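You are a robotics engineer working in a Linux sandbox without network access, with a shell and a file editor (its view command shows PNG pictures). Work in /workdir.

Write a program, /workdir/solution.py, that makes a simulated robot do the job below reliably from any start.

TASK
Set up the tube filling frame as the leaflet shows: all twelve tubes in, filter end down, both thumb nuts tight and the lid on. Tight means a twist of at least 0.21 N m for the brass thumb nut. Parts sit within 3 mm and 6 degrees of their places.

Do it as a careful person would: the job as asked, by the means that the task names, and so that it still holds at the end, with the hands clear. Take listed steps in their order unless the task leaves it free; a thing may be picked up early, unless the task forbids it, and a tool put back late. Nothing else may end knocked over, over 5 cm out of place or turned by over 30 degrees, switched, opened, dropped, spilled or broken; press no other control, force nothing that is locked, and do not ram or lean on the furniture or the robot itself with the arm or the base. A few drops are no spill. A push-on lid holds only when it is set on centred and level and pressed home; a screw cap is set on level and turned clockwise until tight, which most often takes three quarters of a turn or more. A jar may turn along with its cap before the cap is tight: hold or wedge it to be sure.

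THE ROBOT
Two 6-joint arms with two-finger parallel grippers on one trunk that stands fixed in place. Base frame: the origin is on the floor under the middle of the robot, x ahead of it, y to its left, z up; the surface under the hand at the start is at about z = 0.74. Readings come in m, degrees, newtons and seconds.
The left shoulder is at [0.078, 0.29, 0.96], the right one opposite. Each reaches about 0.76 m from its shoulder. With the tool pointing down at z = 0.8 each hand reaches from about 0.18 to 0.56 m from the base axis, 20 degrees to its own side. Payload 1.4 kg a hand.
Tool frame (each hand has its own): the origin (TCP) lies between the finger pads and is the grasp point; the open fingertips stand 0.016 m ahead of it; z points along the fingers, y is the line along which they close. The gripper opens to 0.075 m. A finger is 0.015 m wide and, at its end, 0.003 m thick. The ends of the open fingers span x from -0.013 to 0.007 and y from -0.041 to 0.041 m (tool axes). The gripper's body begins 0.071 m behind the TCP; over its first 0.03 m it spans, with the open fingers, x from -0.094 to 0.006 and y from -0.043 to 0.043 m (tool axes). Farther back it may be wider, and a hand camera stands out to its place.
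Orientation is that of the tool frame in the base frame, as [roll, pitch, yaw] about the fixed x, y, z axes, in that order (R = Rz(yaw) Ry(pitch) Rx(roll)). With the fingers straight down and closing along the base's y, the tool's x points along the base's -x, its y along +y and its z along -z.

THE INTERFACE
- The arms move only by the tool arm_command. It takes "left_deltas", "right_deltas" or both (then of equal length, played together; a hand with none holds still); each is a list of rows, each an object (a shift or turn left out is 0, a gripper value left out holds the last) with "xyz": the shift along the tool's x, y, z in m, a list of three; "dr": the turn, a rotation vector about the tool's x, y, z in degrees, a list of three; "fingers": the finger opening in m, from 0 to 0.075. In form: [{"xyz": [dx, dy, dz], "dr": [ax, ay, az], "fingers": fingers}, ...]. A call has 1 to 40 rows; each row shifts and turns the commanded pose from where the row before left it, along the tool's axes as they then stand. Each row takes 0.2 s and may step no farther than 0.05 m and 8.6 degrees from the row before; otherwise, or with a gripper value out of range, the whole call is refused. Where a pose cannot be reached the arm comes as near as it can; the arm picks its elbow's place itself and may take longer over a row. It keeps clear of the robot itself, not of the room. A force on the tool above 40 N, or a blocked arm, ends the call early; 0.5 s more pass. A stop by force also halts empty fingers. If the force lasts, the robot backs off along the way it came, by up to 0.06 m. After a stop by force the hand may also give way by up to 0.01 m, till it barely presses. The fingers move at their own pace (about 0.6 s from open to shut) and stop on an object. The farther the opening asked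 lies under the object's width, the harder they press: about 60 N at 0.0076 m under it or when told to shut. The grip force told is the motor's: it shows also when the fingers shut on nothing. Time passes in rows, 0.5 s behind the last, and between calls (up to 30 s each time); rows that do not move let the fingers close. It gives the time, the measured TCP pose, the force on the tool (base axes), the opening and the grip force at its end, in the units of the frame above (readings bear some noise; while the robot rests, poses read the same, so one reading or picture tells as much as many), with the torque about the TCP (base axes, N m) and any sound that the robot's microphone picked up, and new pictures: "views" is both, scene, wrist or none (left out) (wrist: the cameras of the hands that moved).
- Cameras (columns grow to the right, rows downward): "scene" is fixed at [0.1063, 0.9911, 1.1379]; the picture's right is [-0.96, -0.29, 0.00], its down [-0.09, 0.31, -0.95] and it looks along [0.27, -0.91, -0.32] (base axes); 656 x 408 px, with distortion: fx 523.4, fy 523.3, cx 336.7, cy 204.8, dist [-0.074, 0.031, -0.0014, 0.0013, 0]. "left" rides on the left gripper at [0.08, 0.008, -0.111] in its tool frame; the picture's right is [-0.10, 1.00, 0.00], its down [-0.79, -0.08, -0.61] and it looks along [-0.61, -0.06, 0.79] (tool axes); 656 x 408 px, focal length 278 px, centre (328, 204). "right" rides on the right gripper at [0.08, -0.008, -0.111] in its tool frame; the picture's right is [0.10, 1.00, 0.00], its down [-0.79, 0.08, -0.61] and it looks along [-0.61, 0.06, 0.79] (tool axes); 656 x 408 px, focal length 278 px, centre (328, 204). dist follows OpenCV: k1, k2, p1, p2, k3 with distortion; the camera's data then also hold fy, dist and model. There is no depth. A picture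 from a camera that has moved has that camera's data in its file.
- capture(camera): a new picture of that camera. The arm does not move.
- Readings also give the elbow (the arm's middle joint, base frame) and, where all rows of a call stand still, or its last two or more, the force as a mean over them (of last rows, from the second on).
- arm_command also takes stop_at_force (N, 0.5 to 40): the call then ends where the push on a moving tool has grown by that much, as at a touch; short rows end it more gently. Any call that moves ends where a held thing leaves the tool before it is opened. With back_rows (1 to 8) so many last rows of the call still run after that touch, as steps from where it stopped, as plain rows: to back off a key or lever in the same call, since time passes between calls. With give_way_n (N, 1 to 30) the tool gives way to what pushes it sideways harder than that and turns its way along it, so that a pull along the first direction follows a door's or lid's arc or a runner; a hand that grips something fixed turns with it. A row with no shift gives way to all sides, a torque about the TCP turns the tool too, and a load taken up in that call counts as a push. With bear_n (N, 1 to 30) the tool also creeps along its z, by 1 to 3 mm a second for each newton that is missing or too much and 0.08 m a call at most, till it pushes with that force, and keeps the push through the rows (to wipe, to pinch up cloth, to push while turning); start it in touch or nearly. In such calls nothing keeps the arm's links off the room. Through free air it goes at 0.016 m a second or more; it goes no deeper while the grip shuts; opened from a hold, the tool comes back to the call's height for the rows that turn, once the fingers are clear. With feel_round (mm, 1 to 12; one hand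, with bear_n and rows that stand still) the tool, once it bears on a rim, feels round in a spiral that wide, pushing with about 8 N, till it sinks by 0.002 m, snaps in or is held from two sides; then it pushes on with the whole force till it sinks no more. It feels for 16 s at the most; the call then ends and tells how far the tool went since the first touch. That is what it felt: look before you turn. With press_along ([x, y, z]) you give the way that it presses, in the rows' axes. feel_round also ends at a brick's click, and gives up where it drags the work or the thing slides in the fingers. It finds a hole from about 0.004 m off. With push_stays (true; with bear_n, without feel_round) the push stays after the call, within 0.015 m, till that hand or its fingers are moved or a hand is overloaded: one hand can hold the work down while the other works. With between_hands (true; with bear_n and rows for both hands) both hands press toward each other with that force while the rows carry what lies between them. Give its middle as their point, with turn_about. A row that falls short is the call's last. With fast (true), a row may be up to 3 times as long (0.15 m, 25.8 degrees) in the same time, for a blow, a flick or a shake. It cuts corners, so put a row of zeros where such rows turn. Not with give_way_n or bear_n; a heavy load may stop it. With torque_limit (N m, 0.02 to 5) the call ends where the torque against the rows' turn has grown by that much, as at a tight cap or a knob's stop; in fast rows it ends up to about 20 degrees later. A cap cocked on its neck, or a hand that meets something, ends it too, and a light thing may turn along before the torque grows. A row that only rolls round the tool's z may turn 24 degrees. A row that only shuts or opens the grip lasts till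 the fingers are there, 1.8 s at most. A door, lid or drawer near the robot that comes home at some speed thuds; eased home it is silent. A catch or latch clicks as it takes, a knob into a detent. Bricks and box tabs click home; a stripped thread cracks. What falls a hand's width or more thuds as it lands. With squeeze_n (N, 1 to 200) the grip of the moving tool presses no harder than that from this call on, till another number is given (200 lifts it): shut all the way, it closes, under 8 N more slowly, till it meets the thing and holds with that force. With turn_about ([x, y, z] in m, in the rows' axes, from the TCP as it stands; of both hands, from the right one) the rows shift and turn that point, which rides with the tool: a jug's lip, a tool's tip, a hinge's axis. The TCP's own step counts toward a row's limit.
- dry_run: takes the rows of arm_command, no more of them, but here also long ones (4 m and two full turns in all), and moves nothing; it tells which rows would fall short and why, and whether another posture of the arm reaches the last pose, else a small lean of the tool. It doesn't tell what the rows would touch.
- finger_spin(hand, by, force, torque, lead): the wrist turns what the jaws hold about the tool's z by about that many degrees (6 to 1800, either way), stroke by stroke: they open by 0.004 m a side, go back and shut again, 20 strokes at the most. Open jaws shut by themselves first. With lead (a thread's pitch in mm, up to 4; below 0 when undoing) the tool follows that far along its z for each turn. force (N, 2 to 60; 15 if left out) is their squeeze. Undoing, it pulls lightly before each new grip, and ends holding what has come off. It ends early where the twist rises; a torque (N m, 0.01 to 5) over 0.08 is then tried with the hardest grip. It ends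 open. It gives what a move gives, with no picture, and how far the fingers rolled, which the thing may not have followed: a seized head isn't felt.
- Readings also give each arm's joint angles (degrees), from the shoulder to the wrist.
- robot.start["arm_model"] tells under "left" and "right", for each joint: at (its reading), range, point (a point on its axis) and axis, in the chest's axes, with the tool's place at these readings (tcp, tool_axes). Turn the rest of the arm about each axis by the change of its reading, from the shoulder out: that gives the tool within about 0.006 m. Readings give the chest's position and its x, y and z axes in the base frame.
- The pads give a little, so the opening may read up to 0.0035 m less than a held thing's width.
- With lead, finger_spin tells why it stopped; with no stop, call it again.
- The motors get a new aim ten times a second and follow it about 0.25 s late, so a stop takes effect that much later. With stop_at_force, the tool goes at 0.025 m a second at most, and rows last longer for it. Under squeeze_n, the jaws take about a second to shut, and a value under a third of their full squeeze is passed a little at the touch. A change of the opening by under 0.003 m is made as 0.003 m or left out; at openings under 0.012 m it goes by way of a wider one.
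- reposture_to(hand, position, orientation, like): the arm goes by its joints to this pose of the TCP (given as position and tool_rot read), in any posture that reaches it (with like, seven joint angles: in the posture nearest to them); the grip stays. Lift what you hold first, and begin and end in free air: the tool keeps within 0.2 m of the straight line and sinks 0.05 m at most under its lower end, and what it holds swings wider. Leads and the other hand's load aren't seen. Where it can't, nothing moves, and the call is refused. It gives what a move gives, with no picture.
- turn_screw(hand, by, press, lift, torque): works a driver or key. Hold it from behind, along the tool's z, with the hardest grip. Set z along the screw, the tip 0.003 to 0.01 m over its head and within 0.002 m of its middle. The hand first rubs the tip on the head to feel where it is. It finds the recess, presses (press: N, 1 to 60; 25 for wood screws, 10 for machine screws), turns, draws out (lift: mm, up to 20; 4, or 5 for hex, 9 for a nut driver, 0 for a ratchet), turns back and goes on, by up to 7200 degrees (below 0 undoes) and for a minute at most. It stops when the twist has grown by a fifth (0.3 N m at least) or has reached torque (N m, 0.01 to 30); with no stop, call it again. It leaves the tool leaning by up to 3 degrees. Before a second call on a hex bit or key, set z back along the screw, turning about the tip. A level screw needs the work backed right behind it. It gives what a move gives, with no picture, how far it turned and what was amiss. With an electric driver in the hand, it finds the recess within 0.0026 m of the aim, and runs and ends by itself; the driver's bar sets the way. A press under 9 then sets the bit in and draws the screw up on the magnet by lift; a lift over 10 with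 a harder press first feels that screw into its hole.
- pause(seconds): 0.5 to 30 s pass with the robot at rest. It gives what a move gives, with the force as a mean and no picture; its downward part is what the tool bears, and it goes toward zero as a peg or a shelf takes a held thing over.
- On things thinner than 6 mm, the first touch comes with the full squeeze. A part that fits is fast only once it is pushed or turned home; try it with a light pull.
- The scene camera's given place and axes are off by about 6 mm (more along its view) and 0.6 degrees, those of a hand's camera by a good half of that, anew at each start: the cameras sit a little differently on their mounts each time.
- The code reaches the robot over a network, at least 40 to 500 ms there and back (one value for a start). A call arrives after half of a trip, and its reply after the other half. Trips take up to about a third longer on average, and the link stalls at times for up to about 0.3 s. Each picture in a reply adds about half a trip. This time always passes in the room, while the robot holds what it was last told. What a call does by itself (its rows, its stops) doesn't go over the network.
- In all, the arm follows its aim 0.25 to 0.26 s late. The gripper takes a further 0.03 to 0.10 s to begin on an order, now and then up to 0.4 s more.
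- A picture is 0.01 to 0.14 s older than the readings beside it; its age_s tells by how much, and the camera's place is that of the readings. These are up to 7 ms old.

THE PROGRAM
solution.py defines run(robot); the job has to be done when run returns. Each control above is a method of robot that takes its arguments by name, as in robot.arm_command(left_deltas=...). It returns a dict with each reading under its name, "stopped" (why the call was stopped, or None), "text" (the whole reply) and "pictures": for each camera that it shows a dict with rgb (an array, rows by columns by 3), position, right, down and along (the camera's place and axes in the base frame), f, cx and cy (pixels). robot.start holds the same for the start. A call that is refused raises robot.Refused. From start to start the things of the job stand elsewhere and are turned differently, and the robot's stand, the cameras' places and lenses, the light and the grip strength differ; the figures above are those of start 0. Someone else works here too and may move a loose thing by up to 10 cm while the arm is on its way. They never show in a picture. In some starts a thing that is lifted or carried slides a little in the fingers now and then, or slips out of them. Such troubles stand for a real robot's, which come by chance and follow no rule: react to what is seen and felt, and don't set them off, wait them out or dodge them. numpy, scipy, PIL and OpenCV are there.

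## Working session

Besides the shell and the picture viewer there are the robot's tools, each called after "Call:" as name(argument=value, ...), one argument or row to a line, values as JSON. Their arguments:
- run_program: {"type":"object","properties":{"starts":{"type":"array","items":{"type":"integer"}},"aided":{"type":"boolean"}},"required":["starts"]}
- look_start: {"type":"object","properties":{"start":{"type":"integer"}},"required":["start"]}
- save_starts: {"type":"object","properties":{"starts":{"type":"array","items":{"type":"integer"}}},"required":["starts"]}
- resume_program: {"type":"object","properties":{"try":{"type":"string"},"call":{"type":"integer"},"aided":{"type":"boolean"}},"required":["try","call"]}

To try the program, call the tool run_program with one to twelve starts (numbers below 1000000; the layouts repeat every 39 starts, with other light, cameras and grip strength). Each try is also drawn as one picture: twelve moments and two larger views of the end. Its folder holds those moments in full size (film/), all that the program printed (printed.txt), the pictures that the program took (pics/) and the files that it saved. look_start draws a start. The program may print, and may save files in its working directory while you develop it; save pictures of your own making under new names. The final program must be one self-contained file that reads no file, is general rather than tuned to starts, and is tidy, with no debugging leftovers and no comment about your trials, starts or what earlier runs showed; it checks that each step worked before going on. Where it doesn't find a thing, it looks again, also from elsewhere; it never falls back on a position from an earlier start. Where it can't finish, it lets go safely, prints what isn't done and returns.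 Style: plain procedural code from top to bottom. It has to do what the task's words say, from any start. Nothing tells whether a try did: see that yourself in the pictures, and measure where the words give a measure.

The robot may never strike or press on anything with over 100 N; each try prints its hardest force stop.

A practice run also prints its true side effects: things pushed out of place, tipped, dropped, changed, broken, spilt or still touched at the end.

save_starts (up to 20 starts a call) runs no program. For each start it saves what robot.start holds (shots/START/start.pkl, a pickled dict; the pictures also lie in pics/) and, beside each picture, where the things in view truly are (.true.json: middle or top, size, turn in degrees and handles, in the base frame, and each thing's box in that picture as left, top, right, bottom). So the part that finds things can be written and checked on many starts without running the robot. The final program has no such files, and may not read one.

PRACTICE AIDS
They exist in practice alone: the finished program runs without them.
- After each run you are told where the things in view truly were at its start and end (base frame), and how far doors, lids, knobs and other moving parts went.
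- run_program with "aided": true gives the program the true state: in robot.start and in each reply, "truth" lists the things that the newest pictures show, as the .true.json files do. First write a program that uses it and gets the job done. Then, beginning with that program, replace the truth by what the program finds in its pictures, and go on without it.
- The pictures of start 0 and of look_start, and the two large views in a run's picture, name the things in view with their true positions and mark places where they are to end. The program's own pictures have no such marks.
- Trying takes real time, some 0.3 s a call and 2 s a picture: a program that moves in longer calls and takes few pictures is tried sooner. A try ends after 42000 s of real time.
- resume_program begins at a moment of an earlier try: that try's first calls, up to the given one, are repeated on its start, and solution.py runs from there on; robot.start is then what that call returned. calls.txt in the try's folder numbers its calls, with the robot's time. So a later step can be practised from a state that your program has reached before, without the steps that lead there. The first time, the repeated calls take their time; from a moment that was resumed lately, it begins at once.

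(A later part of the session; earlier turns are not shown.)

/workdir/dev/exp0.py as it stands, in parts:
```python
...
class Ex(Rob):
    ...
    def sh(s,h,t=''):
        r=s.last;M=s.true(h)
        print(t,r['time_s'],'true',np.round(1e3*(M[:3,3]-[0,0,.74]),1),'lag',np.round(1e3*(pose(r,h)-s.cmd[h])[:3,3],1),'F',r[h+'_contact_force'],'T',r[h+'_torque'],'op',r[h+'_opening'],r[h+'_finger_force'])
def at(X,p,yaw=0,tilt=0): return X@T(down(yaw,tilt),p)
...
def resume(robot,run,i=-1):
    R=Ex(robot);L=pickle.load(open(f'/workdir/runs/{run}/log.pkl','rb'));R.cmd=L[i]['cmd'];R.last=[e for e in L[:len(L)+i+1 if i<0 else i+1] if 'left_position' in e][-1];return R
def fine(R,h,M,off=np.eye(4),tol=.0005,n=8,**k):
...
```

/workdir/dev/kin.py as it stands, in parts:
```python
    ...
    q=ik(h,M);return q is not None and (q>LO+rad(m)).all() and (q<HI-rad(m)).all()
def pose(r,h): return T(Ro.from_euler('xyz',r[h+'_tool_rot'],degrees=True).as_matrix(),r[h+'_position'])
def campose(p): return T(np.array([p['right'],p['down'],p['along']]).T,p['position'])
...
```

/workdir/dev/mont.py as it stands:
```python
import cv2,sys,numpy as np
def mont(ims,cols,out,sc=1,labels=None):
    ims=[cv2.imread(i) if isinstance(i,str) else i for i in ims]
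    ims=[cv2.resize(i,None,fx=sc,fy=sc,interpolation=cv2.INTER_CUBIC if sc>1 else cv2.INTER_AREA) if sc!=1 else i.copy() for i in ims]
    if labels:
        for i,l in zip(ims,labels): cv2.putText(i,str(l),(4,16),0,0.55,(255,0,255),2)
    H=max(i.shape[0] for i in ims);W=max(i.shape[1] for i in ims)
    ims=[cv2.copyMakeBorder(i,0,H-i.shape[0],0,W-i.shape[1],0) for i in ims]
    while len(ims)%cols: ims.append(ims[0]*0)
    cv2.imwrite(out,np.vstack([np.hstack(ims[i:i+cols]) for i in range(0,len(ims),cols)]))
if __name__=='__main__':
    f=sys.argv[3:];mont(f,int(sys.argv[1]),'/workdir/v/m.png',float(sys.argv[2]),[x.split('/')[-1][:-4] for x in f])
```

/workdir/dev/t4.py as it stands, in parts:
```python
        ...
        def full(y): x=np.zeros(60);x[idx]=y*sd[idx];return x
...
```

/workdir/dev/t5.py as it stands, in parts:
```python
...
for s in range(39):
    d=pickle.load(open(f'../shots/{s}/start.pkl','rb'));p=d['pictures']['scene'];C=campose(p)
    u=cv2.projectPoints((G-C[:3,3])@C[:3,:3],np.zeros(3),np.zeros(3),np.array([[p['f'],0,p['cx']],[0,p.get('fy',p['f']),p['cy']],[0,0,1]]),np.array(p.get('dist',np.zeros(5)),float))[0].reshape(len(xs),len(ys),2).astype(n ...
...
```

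View /workdir/v/m.png

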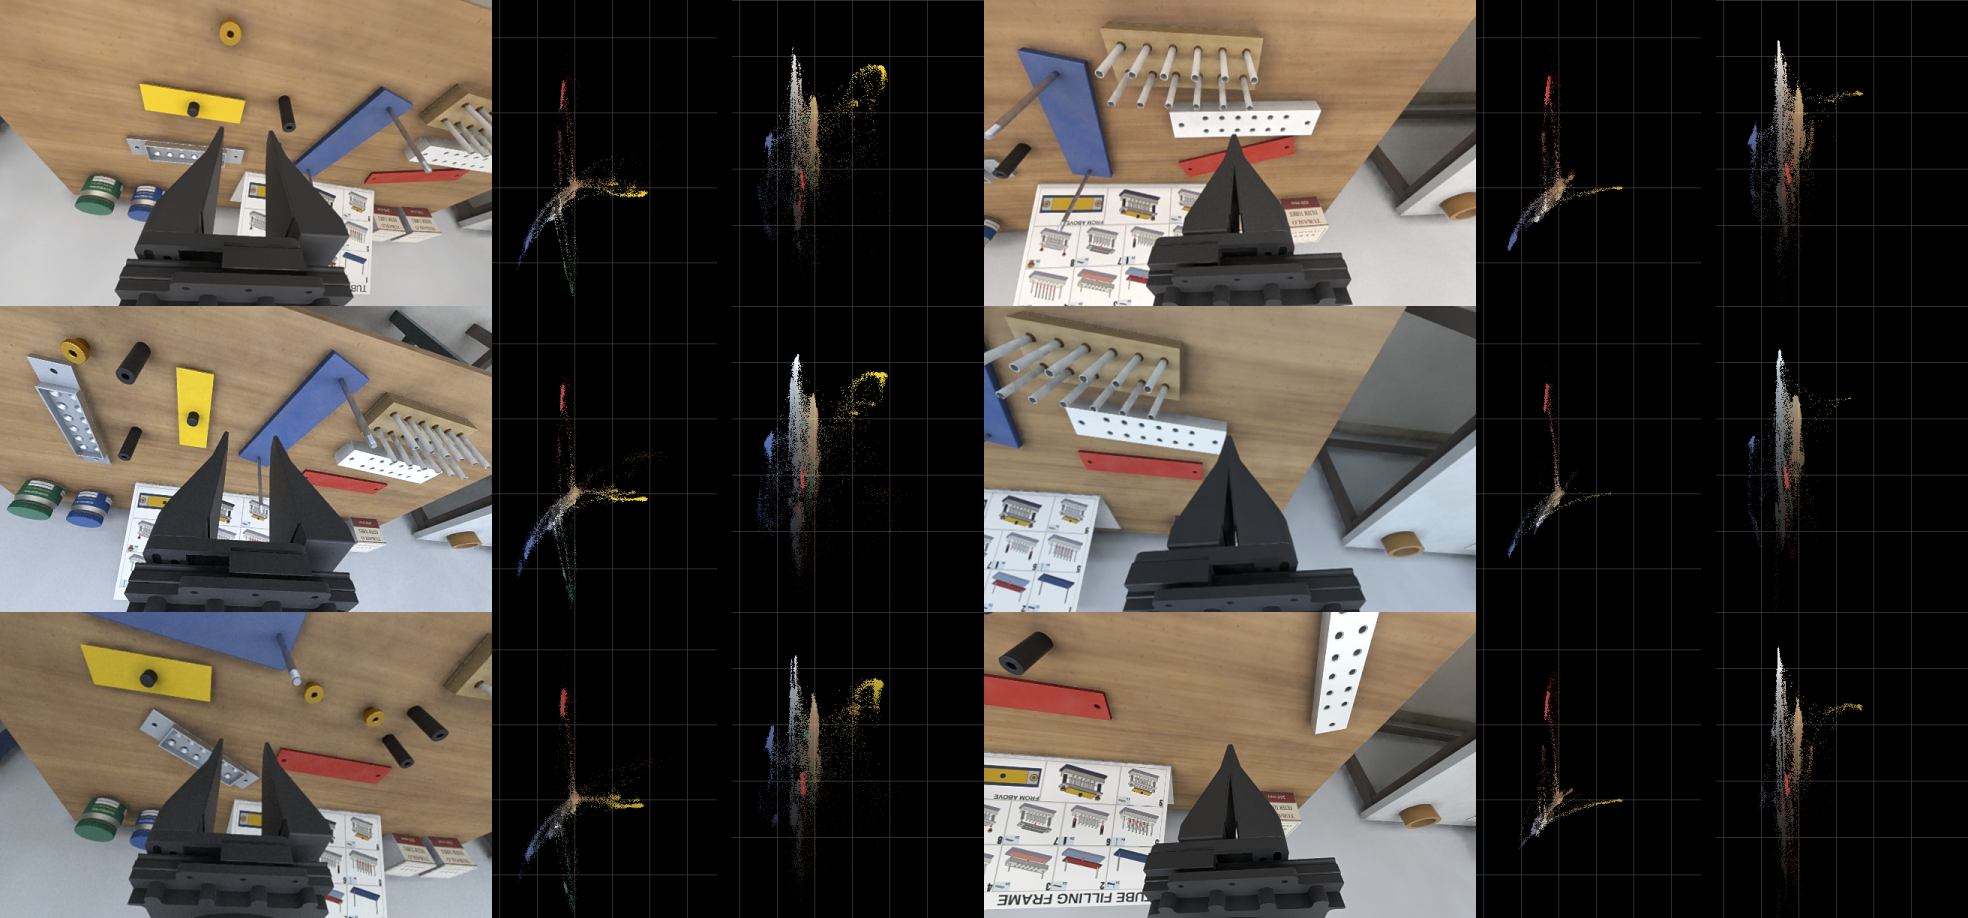

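```bash
mkdir -p /workdir/src && cd /workdir/src && cat > a_core.py <<'E'
"""Set up the tube filling frame: pad, block, twelve tubes, sleeves, tray, thumb nuts and lid.

Lengths are in mm, angles in radians, and z counts from the table top. One Kalman filter holds the errors of both
arms and the poses of all parts; every picture of a hand camera corrects it by the parts' edges.
"""
import itertools

import cv2
import numpy as np
from scipy.spatial.transform import Rotation

DEG = np.pi / 180
TABLE_HEIGHT = 740.0
SIDE = {"left": 1, "right": -1}
OTHER = {"left": "right", "right": "left"}
S = {}

# ---------------------------------------------------------------- rigid motions


def shift(x=0.0, y=0.0, z=0.0):
    x, y, z = np.broadcast_arrays(x, y, z)
    pose = np.tile(np.eye(4), x.shape + (1, 1))
    pose[..., 0, 3], pose[..., 1, 3], pose[..., 2, 3] = x, y, z
    return pose


def turn(axis, angle):
    pose = np.tile(np.eye(4), np.shape(angle) + (1, 1))
    i, j = (axis + 1) % 3, (axis + 2) % 3
    pose[..., i, i] = pose[..., j, j] = np.cos(angle)
    pose[..., j, i], pose[..., i, j] = np.sin(angle), -np.sin(angle)
    return pose


def flat(x, y, yaw=0.0):
    return shift(x, y) @ turn(2, yaw)


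def inverse(pose):
    result = pose.copy()
    result[..., :3, :3] = np.swapaxes(pose[..., :3, :3], -1, -2)
    result[..., :3, 3] = -(pose[..., None, :3, 3] @ pose[..., :3, :3])[..., 0, :]
    return result


def apply(pose, points):
    points = np.asarray(points, float)
    if points.ndim == 1:
        return pose[..., :3, :3] @ points + pose[..., :3, 3]
    return points @ np.swapaxes(pose[..., :3, :3], -1, -2) + pose[..., None, :3, 3]


def to_pose(step):
    pose = shift(*step[3:])
    pose[:3, :3] = cv2.Rodrigues(np.array(step[:3], float))[0]
    return pose


def to_step(pose):
    return np.r_[Rotation.from_matrix(pose[:3, :3]).as_rotvec(), pose[:3, 3]]


def adjoint(pose):
    matrix = np.zeros((6, 6))
    matrix[:3, :3] = matrix[3:, 3:] = pose[:3, :3]
    matrix[3:, :3] = np.cross(pose[:3, 3], pose[:3, :3].T).T
    return matrix


def length(vectors):
    return np.linalg.norm(vectors, axis=-1)


def unit(vectors):
    return vectors / (length(vectors)[..., None] + 1e-12)


def heading(pose):
    return np.arctan2(pose[..., 1, 0], pose[..., 0, 0])


def wrap(angle, period=2 * np.pi):
    return (angle + period / 2) % period - period / 2


def spread(turns, shifts):
    """Six standard deviations from degrees and mm."""
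    return np.r_[np.broadcast_to(turns, 3) * DEG, np.broadcast_to(shifts, 3)]


# ---------------------------------------------------------------- arms

SHOULDER = {hand: shift(60, 300 * side, 220) for hand, side in SIDE.items()}
LINKS = (shift(), shift(20), shift(0, 0, 264), shift(-60, 0, 245), shift(0, 0, 74), shift())
AXES = (2, 1, 1, 1, 0, 2)
WRIST_TO_TCP = shift(44, 0, 166.3)
JOINT_LOW = np.array([-125, -80, 27, -84, -84, -113]) * DEG
JOINT_HIGH = np.array([125, 112, 165, 84, 84, 113]) * DEG
LINK_MASSES = ((1, (0, 0, 130), 1.4), (2, (-50, 0, 120), 1.0), (3, (20, 0, 50), 0.45), (4, (0, 0, 30), 0.4),
               (5, (5, 0, 80), 0.65))
OFFSET, SAG, STAND, MOUNT, PLAY = (slice(i, i + 6) for i in range(0, 30, 6))
ARM_SLOT = {"left": slice(0, 30), "right": slice(30, 60)}
PLAY_SPREAD = np.array([0.06, 0.06, 0.06, 0.12, 0.12, 0.12]) * DEG
ARM_MEAN = np.r_[np.zeros(6), np.array([0, 0.04, 0.04, 0.6, 0.9, 0.3]) * DEG, np.zeros(18)]
ARM_SPREAD = np.r_[np.array([1, 1, 1, 2.5, 2.5, 2.5, 0.01, 0.04, 0.04, 0.3, 0.4, 0.3]) * DEG,
                   spread(0.5, (7, 4, 4)), spread(0.3, 2.5), PLAY_SPREAD]


def link_frames(hand, joints):
    frames, pose = [], SHOULDER[hand]
    for i in range(6):
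        pose = pose @ LINKS[i] @ turn(AXES[i], joints[..., i])
        frames.append(pose)
    return frames + [pose @ WRIST_TO_TCP]


def ideal_joints(hand, pose):
    """Joint angles of a faultless arm for tool poses; NaN out of reach."""
    wrist = inverse(SHOULDER[hand]) @ pose @ inverse(WRIST_TO_TCP)
    azimuth = np.arctan2(wrist[..., 1, 3], wrist[..., 0, 3])
    local = turn(2, -azimuth) @ wrist
    pitch = np.arctan2(local[..., 0, 2], local[..., 2, 2]) % (2 * np.pi)
    out, up = local[..., 0, 3] - 20 - 74 * np.sin(pitch), local[..., 2, 3] - 74 * np.cos(pitch)
    upper, fore = 264, np.hypot(60, 245)
    cosine = (out ** 2 + up ** 2 - upper ** 2 - fore ** 2) / (2 * upper * fore)
    bend = np.arccos(np.where(abs(cosine) <= 1, cosine, np.nan))
    shoulder = np.arctan2(out, up) - np.arctan2(fore * np.sin(bend), upper + fore * cosine)
    elbow = bend + np.arctan2(60, 245)
    return np.stack([azimuth, shoulder, elbow, pitch - shoulder - elbow, -np.arcsin(local[..., 1, 2].clip(-1, 1)),
                     np.arctan2(local[..., 1, 0], local[..., 1, 1])], -1)


def weight_torques(hand, joints):
    frames = link_frames(hand, joints)
    load = sum(MASS[kind(name)] for name in children(hand))
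    torques = np.zeros(6)
    for link, point, mass in LINK_MASSES + ((6, (0, 0, 0), load),):
        centre = apply(frames[link], point)
        for i in range(min(link + 1, 6)):
            lever, axis = centre - frames[i][:3, 3], frames[i][:3, AXES[i]]
            torques[i] += 0.00981 * mass * (lever[0] * axis[1] - lever[1] * axis[0])
    return torques


def stand_error(hand):
    return SHOULDER[hand] @ to_pose(S["arms"][ARM_SLOT[hand]][STAND]) @ inverse(SHOULDER[hand])


def true_tool(hand, joints):
    """The tool's true pose at these joint readings, and how it depends on the filter's state."""
    errors, torques, stand = S["arms"][ARM_SLOT[hand]], weight_torques(hand, joints), stand_error(hand)
    frames = [stand @ f for f in link_frames(hand, joints + errors[OFFSET] + errors[SAG] * torques + errors[PLAY])]
    axes = np.array([frames[i][:3, AXES[i]] for i in range(6)])
    twists = np.c_[axes, np.cross([f[:3, 3] for f in frames[:6]], axes)].T
    jacobian = np.zeros((6, len(S["cov"])))
    jacobian[:, ARM_SLOT[hand]] = np.c_[twists, twists * torques, adjoint(SHOULDER[hand]), np.zeros((6, 6)), twists]
    return frames[6], jacobian


def true_camera(view):
    hand = view["hand"]
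    pose, jacobian = true_tool(hand, view["joints"])
    pose = pose @ S["mount"][hand] @ to_pose(S["arms"][ARM_SLOT[hand]][MOUNT])
    jacobian[:, ARM_SLOT[hand]][:, MOUNT] = adjoint(pose)
    return pose, jacobian


def tool(hand):
    return true_tool(hand, S["joints"][hand])[0]


def true_joints(hand, poses):
    return ideal_joints(hand, inverse(stand_error(hand)) @ poses)


def joint_room(hand, angles):
    """How far true joint angles lie inside their limits."""
    readings = angles - S["arms"][ARM_SLOT[hand]][OFFSET]
    return np.nan_to_num(np.minimum(readings - JOINT_LOW, JOINT_HIGH - readings).min(-1), nan=-1.0)


def joints_for(hand, pose):
    """The joint readings at which the tool truly has this pose."""
    errors = S["arms"][ARM_SLOT[hand]]
    joints = true_joints(hand, pose) - errors[OFFSET] - errors[PLAY]
    return joints - errors[SAG] * weight_torques(hand, joints)


# ---------------------------------------------------------------- parts

WOOD, BLUE, RED, YELLOW, CORK, PALE, BLACK, LIGHT, ANY = range(9)
POSTS = (-112, 112)
POST_TOP = 151
BLOCK_HOLES = [(28 * i - 70, y) for i in range(6) for y in (-14, 14)]
RACK_HOLES = [(32 * i - 80, y) for i in range(6) for y in (-18, 18)]
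# form, colour, x, y, half length or radius, half width, bottom, top; of a shiny box only the top's outline shows
SOLIDS = {
    "base": [("box", BLUE, 0, 0, 135, 40, 0, 14.5)] + [("rod", ANY, x, 0, 4, 4, 15, 150) for x in POSTS],
    "pad": [("box", RED, 0, 0, 128, 28, 0, 8)],
    "block": [("box", PALE, 0, 0, 128, 28, 0, 30)],
    "rack": [("box", ANY, 0, 0, 100, 37, 0, 29.5)],
    "tube": [("rod", PALE, 0, 0, 4, 4, 30, 100), ("rod", CORK, 0, 0, 4, 4, 0, 30)],
    "sleeve": [("rod", BLACK, 0, 0, 11, 11, 0, 71)],
    "tray": [("shiny", PALE, 0, 0, 128, 28, 0, 9), ("shiny", PALE, 0, 0, 88, 28, 9, 23.5)],
    "nut": [("rod", YELLOW, 0, 0, 14.25, 14.25, 16, 27), ("rod", YELLOW, 0, 0, 9, 9, 0, 16)],
    "lid": [("box", YELLOW, 0, 0, 88, 28, 6, 10), ("rod", BLACK, 0, 0, 10, 10, 10, 29.5)],
}
# x, y, radius and height of the holes' mouths
HOLES = {
    "pad": [(x, 0, 4.6, 7.5) for x in POSTS],
    "block": [(x, 0, 4.4, 29) for x in POSTS] + [(x, y, 4.3, 28.9) for x, y in BLOCK_HOLES],
    "sleeve": [(0, 0, 4.6, 71)],
    "tray": [(x, 0, 4.2, 9) for x in POSTS],
    "nut": [(0, 0, 4.5, 27)],
}
MASS = {"base": 0, "pad": 0.13, "block": 0.45, "tube": 0, "sleeve": 0.03, "tray": 0.35, "nut": 0.06, "lid": 0.06}
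TUBES = [f"tube {i + 1}" for i in range(12)]
SLEEVES, NUTS = ["sleeve 1", "sleeve 2"], ["nut 1", "nut 2"]
PARTS = ["base", "pad", "lid", "block", "tray", "rack"] + NUTS + SLEEVES + TUBES
PART_SLOT = {name: slice(60 + 6 * i, 66 + 6 * i) for i, name in enumerate(PARTS)}
LONG_PARTS = ("pad", "block", "tray")


def kind(name):
    return name.split()[0]


def children(parent):
    return [name for name, holder in S["parent"].items() if holder == parent]


def family(name):
    return [name] + [member for child in children(name) for member in family(child)]


def where(name):
    """A part's pose in the room. Each pose is kept relative to what carries the part."""
    if name is None:
        return np.eye(4)
    if name in SIDE:
        return tool(name)
    return where(S["parent"][name]) @ S["pose"][name]


def where_with_jacobian(name):
    if name is None:
        return np.eye(4), np.zeros((6, len(S["cov"])))
    if name in SIDE:
        return true_tool(name, S["joints"][name])
    pose, jacobian = where_with_jacobian(S["parent"][name])
    pose = pose @ S["pose"][name]
    jacobian[:, PART_SLOT[name]] = adjoint(pose)
    return pose, jacobian


def loosen(name, deviations, frame=None):
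    """Add doubt to a part's pose, given about the axes of a frame in the room (by default level, at the part)."""
    pose = where(name)
    if frame is None:
        frame = flat(pose[0, 3], pose[1, 3], heading(pose)) @ shift(0, 0, pose[2, 3])
    factor = adjoint(inverse(pose) @ frame) * deviations
    S["cov"][PART_SLOT[name], PART_SLOT[name]] += factor @ factor.T


def set_pose(name, parent, pose, deviations, frame=None):
    S["parent"][name], S["pose"][name] = parent, inverse(where(parent)) @ pose
    S["cov"][PART_SLOT[name]] = S["cov"][:, PART_SLOT[name]] = 0
    loosen(name, deviations, frame)


def on_table(degrees, distance):
    return spread((0.05, 0.05, degrees), (distance, distance, 0.2))


def correct(change):
    S["arms"] += change[:60]
    for name in S["pose"]:
        S["pose"][name] = S["pose"][name] @ to_pose(change[PART_SLOT[name]])


def age_filter(hand, travel):
    """The play in the joints changes when the arm moves."""
    keep = np.exp(-travel / (12 * DEG))
    slot = np.arange(60)[ARM_SLOT[hand]]
    play, offset = slot[PLAY], slot[OFFSET]
    S["arms"][play] *= keep
    S["cov"][play] *= keep
    S["cov"][:, play] *= keep
    S["cov"][play, play] += (1 - keep ** 2) * PLAY_SPREAD ** 2
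    S["cov"][offset, offset] += (1 - keep ** 2) * (0.2 * PLAY_SPREAD) ** 2


def note_readings(reply):
    S["reply"] = reply
    for hand in SIDE:
        pose = shift(*(1000 * np.array(reply[hand + "_position"]) - (0, 0, TABLE_HEIGHT)))
        pose[:3, :3] = Rotation.from_euler("xyz", reply[hand + "_tool_rot"], degrees=True).as_matrix()
        joints = ideal_joints(hand, pose)
        if hand in S["joints"]:
            age_filter(hand, length(joints - S["joints"][hand]))
        S["joints"][hand], S["opening"][hand] = joints, 1000 * reply[hand + "_opening"]


def begin(robot):
    S.clear()
    S.update(robot=robot, arms=np.tile(ARM_MEAN, 2), parent={}, pose={}, joints={}, opening={}, mount={}, seen={},
             cov=np.diag(np.r_[ARM_SPREAD, ARM_SPREAD, np.zeros(6 * len(PARTS))] ** 2),
             wood={hand: np.array([0.19, 0.29, 5.0]) for hand in SIDE})
    note_readings(robot.start)
    S["aim"] = dict(S["joints"])
    for hand in SIDE:
        picture = robot.start["pictures"][hand]
        camera = shift(*(1000 * np.array(picture["position"]) - (0, 0, TABLE_HEIGHT)))
        camera[:3, :3] = Rotation.from_matrix(np.array([picture[k] for k in ("right", "down", "along")]).T).as_matrix()
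        S["mount"][hand] = inverse(link_frames(hand, S["joints"][hand])[6]) @ camera


E
cat > b_see.py <<'E'
# ---------------------------------------------------------------- shapes of the hand and the arm

# z, front edge, back edge and thickness of a finger
FINGER = np.array([(16, 7, -5, 2.5), (0, 7, -20, 5), (-20, 7, -40, 10), (-38, 7, -60, 17), (-52, 7, -94, 24),
                   (-64, 7, -94, 24)], float)
# opposite corners of the body, its motor, the wrist, the camera's stalk and the camera
HAND_BOXES = (((-96, -45, -85), (6, 45, -62)), ((-94, -22, -107), (-73, 22, -85)), ((-73, -29, -150), (-15, 29, -85)),
              ((-15, -18, -130), (76, 18, -114)), ((76, -20, -132), (100, 20, -108)))
# link, centre and radius of balls that cover the arm up to the wrist
ARM_BALLS = ([(1, (0, 0, z), 50) for z in (90, 180, 264)] + [(2, (-60, 0, z), 42) for z in (20, 75, 130, 185)]
             + [(3, (0, 0, 0), 42), (3, (0, 0, 74), 38), (3, (-40, 0, 74), 36), (3, (-70, 0, 74), 36)])


def corners(low, high):
    return np.array(list(itertools.product(*zip(low, high))), float)


def hand_pieces(opening):
    """The corners of the hand's convex pieces in the tool frame."""
    pieces = [corners(*box) for box in HAND_BOXES]
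    for side, i in itertools.product((-1, 1), range(len(FINGER) - 1)):
        pieces.append(np.array([(x, side * (opening / 2 + y), z) for z, front, back, thickness in FINGER[i:i + 2]
                                for x in (front, back) for y in (0, thickness)]))
    return np.array(pieces)


def arm_balls(hand, angles):
    frames = link_frames(hand, angles)
    return np.stack([apply(frames[link], centre) for link, centre, _ in ARM_BALLS], -2)


# ---------------------------------------------------------------- pictures


def ramp(values, low, high):
    return np.clip((values - low) / (high - low), 0, 1)


def colour_maps(hand, rgb):
    """How well each pixel fits each colour, judged against the wood of the table."""
    logs = np.log(cv2.GaussianBlur(rgb, (0, 0), 0.7) + 8)
    tones = np.stack([logs[..., 0] - logs[..., 1], logs[..., 1] - logs[..., 2], logs[..., 1]], -1)
    few = tones[::3, ::3].reshape(-1, 3)
    for window in (0.11, 0.07, 0.05):
        wood = (abs(few[:, :2] - S["wood"][hand][:2]).max(1) < window) & (few[:, 2] > 4.2)
        if wood.mean() > 0.03:
            S["wood"][hand] = np.median(few[wood], 0)
    red, yellow, light = np.moveaxis(tones - S["wood"][hand].astype(np.float32), -1, 0)
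    blue, cold = ramp(-yellow, 0.38, 0.5), ramp(-red - yellow, 0.16, 0.34)
    return np.array([ramp(np.hypot(red, 0.75 * yellow), 0.17, 0.09) * ramp(light, -1.0, -0.7), blue,
                     ramp(red - yellow, 0.25, 0.55), ramp(yellow, 0.16, 0.42), ramp(red + yellow, 0.1, 0.5),
                     cold * (1 - blue) * ramp(light, -0.65, -0.3),
                     ramp(-light, 0.3, 0.7) * (1 - blue) * ramp(red + yellow, 0.1, -0.1), ramp(light, -1.2, 0.8),
                     np.zeros_like(red)], np.float32)


def project(view, points):
    """Pixels of points given in the camera's frame."""
    return view["focal"] * points[..., :2] / np.maximum(points[..., 2:], 5) + view["centre"]


def robot_mask(view):
    """The pixels that the robot hides, and the picture's border."""
    mask = np.ones(view["rgb"].shape[:2], np.uint8)
    mask[4:-4, 4:-4] = 0
    to_camera = inverse(true_camera(view)[0])
    for hand in SIDE:
        pieces = apply(to_camera @ tool(hand), hand_pieces(S["opening"][hand]))
        for piece in pieces[pieces[..., 2].min(1) > 15]:
            outline = cv2.convexHull(project(view, piece).round().astype(np.int32))
            cv2.fillConvexPoly(mask, outline, 1)
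            cv2.polylines(mask, [outline], True, 1, 9 if hand == view["hand"] else 5)
    other = OTHER[view["hand"]]
    for centre, (_, _, radius) in zip(apply(to_camera, arm_balls(other, S["joints"][other])), ARM_BALLS):
        if centre[2] > 2 * radius:
            cv2.circle(mask, project(view, centre).astype(int), int(view["focal"] * radius / centre[2]), 1, -1)
    return mask > 0


def make_view(hand, picture):
    rgb = picture["rgb"].astype(np.float32)
    view = dict(hand=hand, joints=S["joints"][hand], rgb=rgb, maps=colour_maps(hand, rgb), focal=picture["f"],
                centre=np.array([picture["cx"], picture["cy"]]) - 0.5)
    view["mask"] = robot_mask(view)
    return view


def pixel_index(view, pixels):
    rows, columns = view["mask"].shape
    return (pixels[..., 1] + 0.5).astype(int).clip(0, rows - 1), (pixels[..., 0] + 0.5).astype(int).clip(0, columns - 1)


def edge_table(part):
    """Rows of point, tangent, the two faces' normals, outward direction, colour, solid, edge number and spacing."""
    rows, up, number = [], np.array([0.0, 0, 1]), itertools.count()

    def add(points, tangent, first, second, outward, colour, solid):
        columns = [np.broadcast_to(v, points.shape) for v in (points, tangent, first, second, outward)]
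        tail = (colour, solid, next(number), length(points[1] - points[0]))
        rows.append(np.c_[np.hstack(columns), np.tile(tail, (len(points), 1))])

    def circle(count):
        angles = np.arange(count) * 2 * np.pi / count
        return np.c_[np.cos(angles), np.sin(angles), np.zeros(count)]

    for solid, (form, colour, x, y, half_x, half_y, bottom, top) in enumerate(SOLIDS[part]):
        centre, half = np.array([x, y, (bottom + top) / 2]), np.array([half_x, half_y, (top - bottom) / 2])
        if form == "rod":
            rim = circle(28 if half_x > 6 else 16)
            for end in (up, -up):
                add(centre + (rim + end) * half, np.cross(up, rim), end, rim, end + rim, colour, solid)
            continue
        for axis, a, b in itertools.product(range(3), (-1, 1), (-1, 1)):
            along, first, second = np.eye(3)[axis], a * np.eye(3)[(axis + 1) % 3], b * np.eye(3)[(axis + 2) % 3]
            count = int(half[axis] / 2.8)
            if count > 1 and (form == "box" or (first + second)[2] > 0):
                steps = (np.arange(count)[:, None] + 0.5) * 2 / count - 1
                faces = (first, second, first + second) if form == "box" else (up, 0, first + second - up)
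                add(centre + (first + second + steps * along) * half, along, *faces, colour, solid)
    for x, y, radius, z in HOLES.get(part, ()):
        add((x, y, z) + radius * circle(16), np.cross(up, circle(16)), up, 0, -circle(16), LIGHT, 0)
    return np.vstack(rows)


def face_table(part):
    """Ten planes round each solid, a little wider than it is."""
    angles = np.arange(8) * np.pi / 4
    normals = np.r_[np.c_[np.cos(angles), np.sin(angles), np.zeros(8)], [(0, 0, 1), (0, 0, -1)]]
    offsets = []
    for form, _, x, y, half_x, half_y, bottom, top in SOLIDS[part]:
        width = np.full(8, half_x) if form == "rod" else abs(normals[:8, :2]) @ (half_x, half_y)
        offsets.append(np.r_[width + 1.2 + normals[:8, :2] @ (x, y), top, -bottom])
    return normals, np.array(offsets)


EDGES = {part: edge_table(part) for part in SOLIDS}
FACES = {part: face_table(part) for part in SOLIDS}


def occluders(camera):
    """The faces of all solids in the camera's frame, and whose they are."""
    normals, offsets, owners = [np.zeros((0, 10, 3))], [np.zeros((0, 10))], []
    for name in S["pose"]:
        pose = inverse(camera) @ where(name)
        turned, distances = FACES[kind(name)][0] @ pose[:3, :3].T, FACES[kind(name)][1]
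        normals.append(np.broadcast_to(turned, distances.shape + (3,)))
        offsets.append(distances + turned @ pose[:3, 3])
        owners += [10 * PARTS.index(name) + solid for solid in range(len(distances))]
    return np.concatenate(normals), np.concatenate(offsets), np.array(owners, int)


def hidden(blockers, points, owners):
    normals, offsets, others = blockers
    slopes = normals @ points.T
    crossings = offsets[..., None] / np.where(abs(slopes) < 1e-9, 1e-9, slopes)
    enter = np.where(slopes < 0, crossings, 0).max(1)
    leave = np.where(slopes > 0, crossings, np.inf).min(1)
    return ((enter < leave) & (enter < 1 - 1.5 / length(points)) & (others[:, None] != owners)).any(0)


def outline(view, name, pose, blockers):
    """The visible edge points of a part whose pose is given in the camera's frame."""
    eye, table = inverse(pose)[:3, 3], EDGES[kind(name)]
    rays = unit(eye - table[:, :3])
    rows = [table[((rays * table[:, 6:9]).sum(1) > 0.08) != ((rays * table[:, 9:12]).sum(1) > 0.08)]]
    for solid, (form, colour, x, y, radius, _, bottom, top) in enumerate(SOLIDS[kind(name)]):
        offset = eye[:2] - (x, y)
        if form == "rod" and length(offset) > radius + 25:
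            for side in (-1, 1):
                angle = np.arctan2(offset[1], offset[0]) + side * np.arccos(radius / length(offset))
                out = (np.cos(angle), np.sin(angle), 0)
                rows.append([(x + radius * out[0], y + radius * out[1], z, 0, 0, 1, *out, *out, *out, colour, solid,
                              40 + 2 * solid + (side > 0), 4 * length(offset) / length(eye - (x, y, z)))
                             for z in np.arange(bottom + 3, top - 1, 4)])
    table = np.vstack(rows)
    points = apply(pose, table[:, :3])
    seen = (points[:, 2] > 45) & ~view["mask"][pixel_index(view, project(view, points))]
    seen[seen] = ~hidden(blockers, points[seen], 10 * PARTS.index(name) + table[seen, 16])
    table, points = table[seen], points[seen]
    planes = np.cross(table[:, 3:6], table[:, :3] - eye)
    planes *= np.sign((planes * table[:, 12:15]).sum(1))[:, None]
    normals = planes @ pose[:2, :3].T
    scale = view["focal"] / points[:, 2]
    slopes = planes * (scale / (length(normals) + 1e-9))[:, None]
    return dict(local=table[:, :3], points=points, pixels=project(view, points), normals=unit(normals), scale=scale,
                slopes=np.c_[np.cross(table[:, :3], slopes), slopes], colour=table[:, 15].astype(int),
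                edge=table[:, 17].astype(int), weight=np.minimum(1, table[:, 18] * scale / 3))


def sample(image, pixels):
    pixels = pixels.astype(np.float32)
    return cv2.remap(image, pixels[..., 0], pixels[..., 1], cv2.INTER_CUBIC, borderMode=cv2.BORDER_REPLICATE)


def find_edges(view, line, reach):
    """How far along its normal each edge point has a step from its colour, and whether it has one."""
    steps = np.arange(-reach - 2, reach + 2.01, 0.5)
    pixels = line["pixels"][:, None] + steps[:, None] * line["normals"][:, None]
    along = line["normals"][:, None, ::-1] * (-0.8, 0.8)
    profile = np.mean([sample(view["rgb"], pixels + k * along) for k in (-1, 0, 1)], 0).clip(0, 255)
    linear = (profile / 255) ** 2.2
    slope = length(linear[:, 4:-2] - linear[:, 2:-4])
    contrast = length(profile[:, 6:-2] - profile[:, 2:-6])
    colour = view["maps"][(line["colour"][:, None], *pixel_index(view, pixels))]
    fall = np.where(line["colour"][:, None] == ANY, 0.3, colour[:, :-8] - colour[:, 8:])
    peak = (slope[:, 1:-1] >= slope[:, 2:]) & (slope[:, 1:-1] > slope[:, :-2]) & (contrast > 10) & (fall > 0.05)
    score = peak * np.minimum(contrast, 60) * np.minimum(fall, 0.5) * np.exp(-(steps[4:-4] / reach) ** 2)
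    rows, best = np.arange(len(score)), score.argmax(1)
    before, middle, after = (slope[rows, best + k] for k in range(3))
    offsets = steps[4:-4][best] + 0.25 * (before - after) / np.minimum(before - 2 * middle + after, -1e-9)
    found = score.max(1) > 0
    return np.where(found, offsets, 0), found


def relative(view, name):
    """A part's pose in the camera's frame, and how that depends on the filter's state."""
    camera, camera_jacobian = true_camera(view)
    pose, jacobian = where_with_jacobian(name)
    return inverse(camera) @ pose, adjoint(inverse(pose)) @ (jacobian - camera_jacobian)


def coarse_step(view, lines, pose, covariance):
    """The likely shift of a part that lays its outlines best on its colours."""
    line = {key: np.concatenate([each[key] for each in lines]) for key in ("points", "normals", "colour")}
    chosen = np.flatnonzero(line["colour"] != ANY)
    chosen = chosen[::max(1, len(chosen) // 110)]
    if len(chosen) < 6:
        return np.zeros(6)
    points, normals, colour = (line[key][chosen] for key in ("points", "normals", "colour"))
    local = apply(inverse(pose), points)
    motions = np.array([np.cross(axis, local) for axis in np.eye(3)] + [axis + 0 * local for axis in np.eye(3)])
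    values, vectors = np.linalg.eigh(covariance)
    factor = vectors * np.sqrt(np.maximum(values, 0))
    motions = (factor.T @ (motions @ pose[:3, :3].T).reshape(6, -1)).astype(np.float32)
    random = np.random.default_rng(0)
    tries = np.r_[np.zeros((1, 6)), random.normal(size=(1500, 6)) * 1.2]
    for width in (0.5, 0.35, 0.22, 0.14, 0.09, 0.05, 0.03):
        pixels = project(view, points + (tries.astype(np.float32) @ motions).reshape(len(tries), -1, 3))
        inside, outside = (view["maps"][(colour, *pixel_index(view, pixels + k * normals))] for k in (-1.6, 1.6))
        score = np.where(colour == LIGHT, 0.3 + 1.5 * (inside - outside), inside * (1 - 0.7 * outside))
        score = np.where(view["mask"][pixel_index(view, pixels)], 0.35, score).mean(1) - 0.004 * (tries ** 2).sum(1)
        best = tries[np.argsort(-score)[:12]]
        tries = np.r_[best, np.repeat(best, 25, 0) + random.normal(size=(300, 6)) * width]
    return factor @ best[0]


def match(view, name, pose, covariance, step, blockers):
    """Lay a part's edges on those in the picture. Gives its shift, what that tells, and the share that fits."""
    for reach in (4, 2.5, 2):
        line = outline(view, name, pose @ to_pose(step), blockers)
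        if line["weight"].sum() < 5:
            return step, None, 0.0
        offsets, found = find_edges(view, line, reach)
        slopes, errors, start = line["slopes"], offsets, step
        members = line["edge"] == np.unique(line["edge"])[:, None]
        firmness = 1 / (0.2 ** 2 + (0.15 * line["scale"].mean()) ** 2)
        for tolerance in (reach / 2, reach / 3, reach / 4):
            weights = found * line["weight"] / 0.4 ** 2 / (1 + (errors / tolerance) ** 2) ** 2
            sums = (members * weights) @ slopes
            weighted = slopes.T * weights - (sums.T / (members @ weights + firmness)) @ (members * weights)
            information = weighted @ slopes
            step = covariance @ np.linalg.solve(np.eye(6) + information @ covariance,
                                                weighted @ (offsets + slopes @ start))
            errors = offsets - slopes @ (step - start)
    weights = line["weight"] * np.where(line["colour"] == ANY, 0.5, 1)
    return step, information, weights @ (found & (abs(errors) < 1.0)) / weights.sum()


def fit(view, name, needed=0.55, search=False):
    """Correct the filter by one part in one picture. Gives the share of its edges that fit, None if it is hidden."""
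    camera = true_camera(view)[0]
    pose, jacobian = relative(view, name)
    covariance = jacobian @ S["cov"] @ jacobian.T
    blockers = occluders(camera)
    line = outline(view, name, pose, blockers)
    if line["weight"].sum() < 7:
        return None
    step = np.zeros(6)
    if search or np.percentile(((line["slopes"] @ covariance) * line["slopes"]).sum(1), 80) > 1.6 ** 2:
        lines = [outline(view, each, inverse(camera) @ where(each), blockers) for each in family(name)]
        step = coarse_step(view, lines, pose, covariance)
        blockers = occluders(camera @ pose @ inverse(pose @ to_pose(step)))
    step, information, share = match(view, name, pose, covariance, step, blockers)
    precision = np.linalg.inv(covariance + 1e-12 * np.eye(6))
    if share < needed or step @ precision @ step > 40:
        return min(share, needed - 0.01)
    cross = S["cov"] @ jacobian.T
    S["cov"] -= cross @ np.linalg.solve(np.eye(6) + information @ covariance, information) @ cross.T
    S["cov"] = (S["cov"] + S["cov"].T) / 2
    goal = pose @ to_pose(step)
    for _ in range(1 if length(step[3:]) < 2 else 3):
        correct(cross @ precision @ to_step(inverse(relative(view, name)[0]) @ goal))
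    return share


def remember():
    return {key: S[key].copy() for key in ("arms", "cov", "pose", "parent")}


def probes(name, rest):
    """Points on a resting part's colours, and points round it that must not show them."""
    inside, around = [], []
    solids = SOLIDS[kind(name)]
    if name == "rack":
        solids = [("rod", PALE, *S["pose"][tube][:2, 3], 4, 4, 40, 106) for tube in children(name)]
    for form, colour, x, y, half_x, half_y, bottom, top in solids[:12 if name == "rack" else 1]:
        box = apply(rest, corners((x - half_x, y - half_y, bottom), (x + half_x, y + half_y, top)))
        centre, half = box.mean(0), np.ptp(box, axis=0) / 2
        if name == "rack":
            inside += [(*centre[:2], z, colour) for z in (45, 70, 98)]
            around += [(centre[0] + 10 * k, centre[1], 0, 0, 60, 60) for k in (-1, 1)]
            continue
        xs, ys = (np.linspace(-1, 1, 2 + int(h / 12)) * max(0.62 * h, h - 6) if h > 5 else [0] for h in half[:2])
        inside += [(centre[0] + u, centre[1] + v, centre[2] + half[2] - 1, colour) for u in xs for v in ys]
        if half[2] > 20:
            inside += [(*centre[:2], z, colour) for z in np.linspace(5, top - 12, 6)]
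        levels = (0, centre[2] + half[2])
        for k in (-1, 1):
            around += [(centre[0] + u, centre[1] + k * (half[1] + 7), 0, k, *levels) for u in xs]
            around += [(centre[0] + k * (half[0] + 7), centre[1] + v, k, 0, *levels) for v in ys]
    return np.array(inside), np.array(around)


def known_pixels(view, skip):
    """The pixels that the robot or parts other than these hide."""
    mask = view["mask"].astype(np.uint8)
    to_camera = inverse(true_camera(view)[0])
    for name in S["pose"]:
        for _, _, x, y, half_x, half_y, bottom, top in SOLIDS[kind(name)] if name not in skip else ():
            box = corners((x - half_x, y - half_y, bottom), (x + half_x, y + half_y, top))
            box = apply(to_camera @ where(name), box)
            if box[:, 2].min() > 20:
                hull = cv2.convexHull(project(view, box).round().astype(np.int32))
                cv2.fillConvexPoly(mask, hull, 1)
                cv2.polylines(mask, [hull], True, 1, 2)
    return mask > 0


def candidates(view, name, rest, near, radius):
    """Likely poses of a part on the table by its colour, best first."""
    inside, around = probes(name, rest)
    colour, mask = view["maps"][int(inside[0, 3])], known_pixels(view, family(name))
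    camera = true_camera(view)[0]
    rows, columns = np.nonzero((colour > 0.6) & ~mask)
    rays = np.c_[(np.c_[columns, rows] - view["centre"]) / view["focal"], np.ones(len(rows))] @ camera[:3, :3].T
    spots = (camera[:3, 3] + rays * (camera[2, 3] - inside[:, 2].mean()) / np.maximum(-rays[:, 2:], 1e-3))[:, :2]
    spots = spots[(length(spots - near) < radius) & (length(spots - camera[:2, 3]) < 2.2 * camera[2, 3])]
    if len(spots) < 20:
        return []
    random = np.random.default_rng(0)
    spots = np.unique((spots / 3).round(), axis=0) * 3
    tries = np.c_[spots[random.integers(len(spots), size=9000)], random.uniform(-np.pi, np.pi, 9000)]
    for width in (12, 8, 5, 3, 2, 1):
        poses = flat(*tries.T)
        eyes = apply(inverse(poses), camera[:3, 3])
        facing = ((eyes[:, None, :2] - around[:, :2]) * around[:, 2:4]).sum(2) > 0
        ring = np.dstack([np.tile(around[:, :2], (len(tries), 1, 1)), np.where(facing, around[:, 4], around[:, 5])])
        poses = inverse(camera) @ poses
        on, off = (pixel_index(view, project(view, apply(poses, points))) for points in (inside[:, :3], ring))
        clear = 1 - colour[off] if name == "rack" else (1 - colour[off]) * (0.4 + 0.6 * view["maps"][WOOD][off])
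        score = np.where(mask[on], 0.3, colour[on]).mean(1) * np.where(mask[off], 0.6, clear).mean(1)
        order, best = np.argsort(-score), []
        while len(order) and len(best) < 8:
            best.append(order[0])
            order = order[length(tries[order, :2] - tries[order[0], :2]) > 25]
        result = [flat(*tries[i]) @ rest for i in best if score[i] > 0.55]
        noise = random.normal(size=(80 * len(best), 3)) * (width, width, width / 70)
        tries = np.r_[tries[best], np.repeat(tries[best], 80, 0) + noise]
    return result[:3]


def detect(view, name, rest=np.eye(4), near=(520, 50), radius=720):
    """Search one picture for a part that rests on the table, and take it into the filter."""
    before = remember()
    if name == "rack" and name not in S["pose"]:
        set_pose(name, None, flat(-2000, 0), on_table(1, 1))
        for tube, (x, y) in zip(TUBES, RACK_HOLES):
            set_pose(tube, name, where(name) @ shift(x, y, 6), spread((0.3, 0.3, 1), 0.3))
    prepared, best = remember(), (0, before)
    for pose in candidates(view, name, rest, near, radius):
        set_pose(name, None, pose, on_table(4, 8))
        if (fit(view, name, 0.45 if name == "rack" else 0.66, True) or 0) >= (0.45 if name == "rack" else 0.66):
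            shares = [fit(view, member) for member in family(name)]
            share = np.mean([each for each in shares if each is not None] or [0])
            if share > max(best[0], 0.55 if name == "rack" else 0.7):
                best = (share, remember())
        S.update({key: value.copy() for key, value in prepared.items()})
    S.update(best[1])
    return best[0]


E
cat > ../dev/build.py <<'E'
import glob
src=''.join(open(f).read() for f in sorted(glob.glob('/workdir/src/[a-z]_*.py'))).rstrip()+'\n'
open('/workdir/dev/main.py','w').write(src)
E
cd ../dev && cat > dbg.py <<'E'
import cv2,numpy as np,pickle,time
import main as m
from mont import mont
np.set_printoptions(precision=2,suppress=True,linewidth=170)
def overlay(view,sc=1,names=None,label=''):
    im=view['rgb'].astype(np.uint8)[...,::-1].copy()
    e=cv2.Canny(view['mask'].astype(np.uint8)*255,1,2)>0;im[e]=(255,255,0)
    if sc!=1: im=cv2.resize(im,None,fx=sc,fy=sc,interpolation=cv2.INTER_CUBIC)
    C=m.true_camera(view)[0];B=m.occluders(C)
    for n in names or m.S['pose']:
        L=m.outline(view,n,m.inverse(C)@m.where(n),B)
        if not len(L['pixels']): continue
        o,f=m.find_edges(view,L,2)
        for u,g in zip(L['pixels'],f&(abs(o)<1)): cv2.circle(im,tuple(np.int32(((u+.5)*sc-.5)*8)),6,(0,255,0) if g else (255,0,255),-1,cv2.LINE_AA,3)
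    if label: cv2.putText(im,label,(4,im.shape[0]-8),0,.5,(0,255,255),1)
    return im
def planar(n):
    M=m.where(n);return np.r_[M[:3,3],np.degrees(m.heading(M))]
E
cat > t10.py <<'E'
import sys,build
from dbg import *
import types
def loadrun(run):
    L=pickle.load(open(f'../runs/{run}/log.pkl','rb'))
    for e in L: e['pictures']={h:dict(p,rgb=cv2.imread(f"../runs/{run}/{p['file']}")[...,::-1]) for h,p in e['pics'].items()}
    return L
for s in sys.argv[1:]:
    L=loadrun(f'007_start{s}');t=time.time()
    m.begin(types.SimpleNamespace(start=L[0]));V=[]
    for e in L[2:]:
        m.note_readings(e)
        for h in m.SIDE: V.append(m.make_view(h,e['pictures'][h]))
    for ps in range(2):
      for i,v in enumerate(V):
        m.age_filter(v['hand'],1);o=''
        for n in list(m.S['pose']):
            r=m.fit(v,n)
            if r is not None and (n[:4]!='tube'): o+=f' {n}:{r:.2f}'
        for n in m.PARTS[:10]:
            if n not in m.S['pose']:
                r=m.detect(v,n)
                if r: o+=f' +{n}:{r:.2f}'
        if len(sys.argv)==2: print(i,v['hand'],o)
    print(s,'time',round(time.time()-t,1),'missing',[n for n in m.PARTS if n not in m.S['pose']])
    print(' '.join(f'{n}{planar(n).round()}' for n in m.PARTS[:10] if n in m.S['pose']))
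    for h in m.SIDE:
        x=m.S['arms'][m.ARM_SLOT[h]];print(h,np.degrees(x[:12]),np.degrees(x[12:15]),x[15:18],np.degrees(x[18:21]),x[21:24])
    mont([overlay(v) for v in V],3,'/workdir/v/m.png')
E
python3 t10.py 43
```

```text
0 left  +base:0.77 +pad:0.88 +block:0.92 +rack:0.71 +sleeve 1:0.98
1 right  base:0.94 pad:0.89 block:0.75 rack:0.39 +nut 1:0.94 +nut 2:0.87 +sleeve 2:0.77
2 left  base:1.00 pad:0.99 block:0.97 rack:0.75 sleeve 2:0.00
3 right  nut 1:0.86 nut 2:0.40 sleeve 2:0.00 +lid:0.88 +tray:0.87
4 left  base:0.55 pad:0.01 block:0.13 rack:0.21 nut 1:0.08 nut 2:0.00 lid:0.32 tray:0.56
5 right  sleeve 1:0.00 lid:0.10 tray:0.16
6 left  base:0.58 pad:0.04 block:0.05 rack:0.47 nut 1:0.83 nut 2:0.19 sleeve 2:0.00 lid:0.37 tray:0.51
7 right  base:0.79 pad:0.35 sleeve 1:0.12 nut 1:0.09 nut 2:0.08 lid:0.27 tray:0.63
0 left  base:0.83 pad:0.97 block:0.96 rack:0.52 sleeve 1:0.96 tray:0.13
1 right  base:0.94 pad:0.92 block:0.76 rack:0.36 nut 1:0.88 nut 2:0.87 sleeve 2:0.78 lid:0.60 tray:0.33
2 left  base:1.00 pad:0.99 block:0.98 rack:0.75 sleeve 2:0.00
3 right  nut 1:0.90 nut 2:0.41 sleeve 2:0.00 lid:0.86 tray:0.89
4 left  base:0.57 pad:0.02 block:0.07 rack:0.28 nut 1:0.19 nut 2:0.00 lid:0.54 tray:0.72
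5 right  sleeve 1:0.00 lid:0.11 tray:0.31
6 left  base:0.57 pad:0.09 block:0.09 rack:0.32 nut 1:0.87 nut 2:0.25 sleeve 2:0.00 lid:0.41 tray:0.51
7 right  base:0.81 pad:0.32 sleeve 1:0.15 nut 1:0.06 nut 2:0.06 lid:0.25 tray:0.64
43 time 9.4 missing []
base[645. 148.  -0.  -8.] pad[711. 454.   0. -68.] lid[ 637. -183.    0.  -84.] block[596. 453.  -0.  95.] tray[ 780. -184.   -0.  -82.] rack[497. 322.   0.  92.] nut 1[ 491. -149.    0.   69.] nut 2[ 457. -347.    0.   47.] sleeve 1[707.  21.   0.  29.] sleeve 2[314. 227.   0. -14.]
left [ 0.73 -0.88 -2.26  3.48 -1.72  3.47  0.    0.07  0.03  1.27  0.86  0.3 ] [-0.14  1.46  0.29] [-0.29 -8.08 -0.96] [ 0.15 -0.24 -0.14] [ 0.75 -4.11 -8.53]
right [ 1.14 -1.1  -2.14 -1.64  0.1  -1.89  0.    0.17  0.02  0.64  0.93  0.3 ] [-0.96  0.2   0.32] [ 17.95 -10.39   1.94] [-0.01  0.49  0.95] [-14.4   -5.26  -7.69]
```

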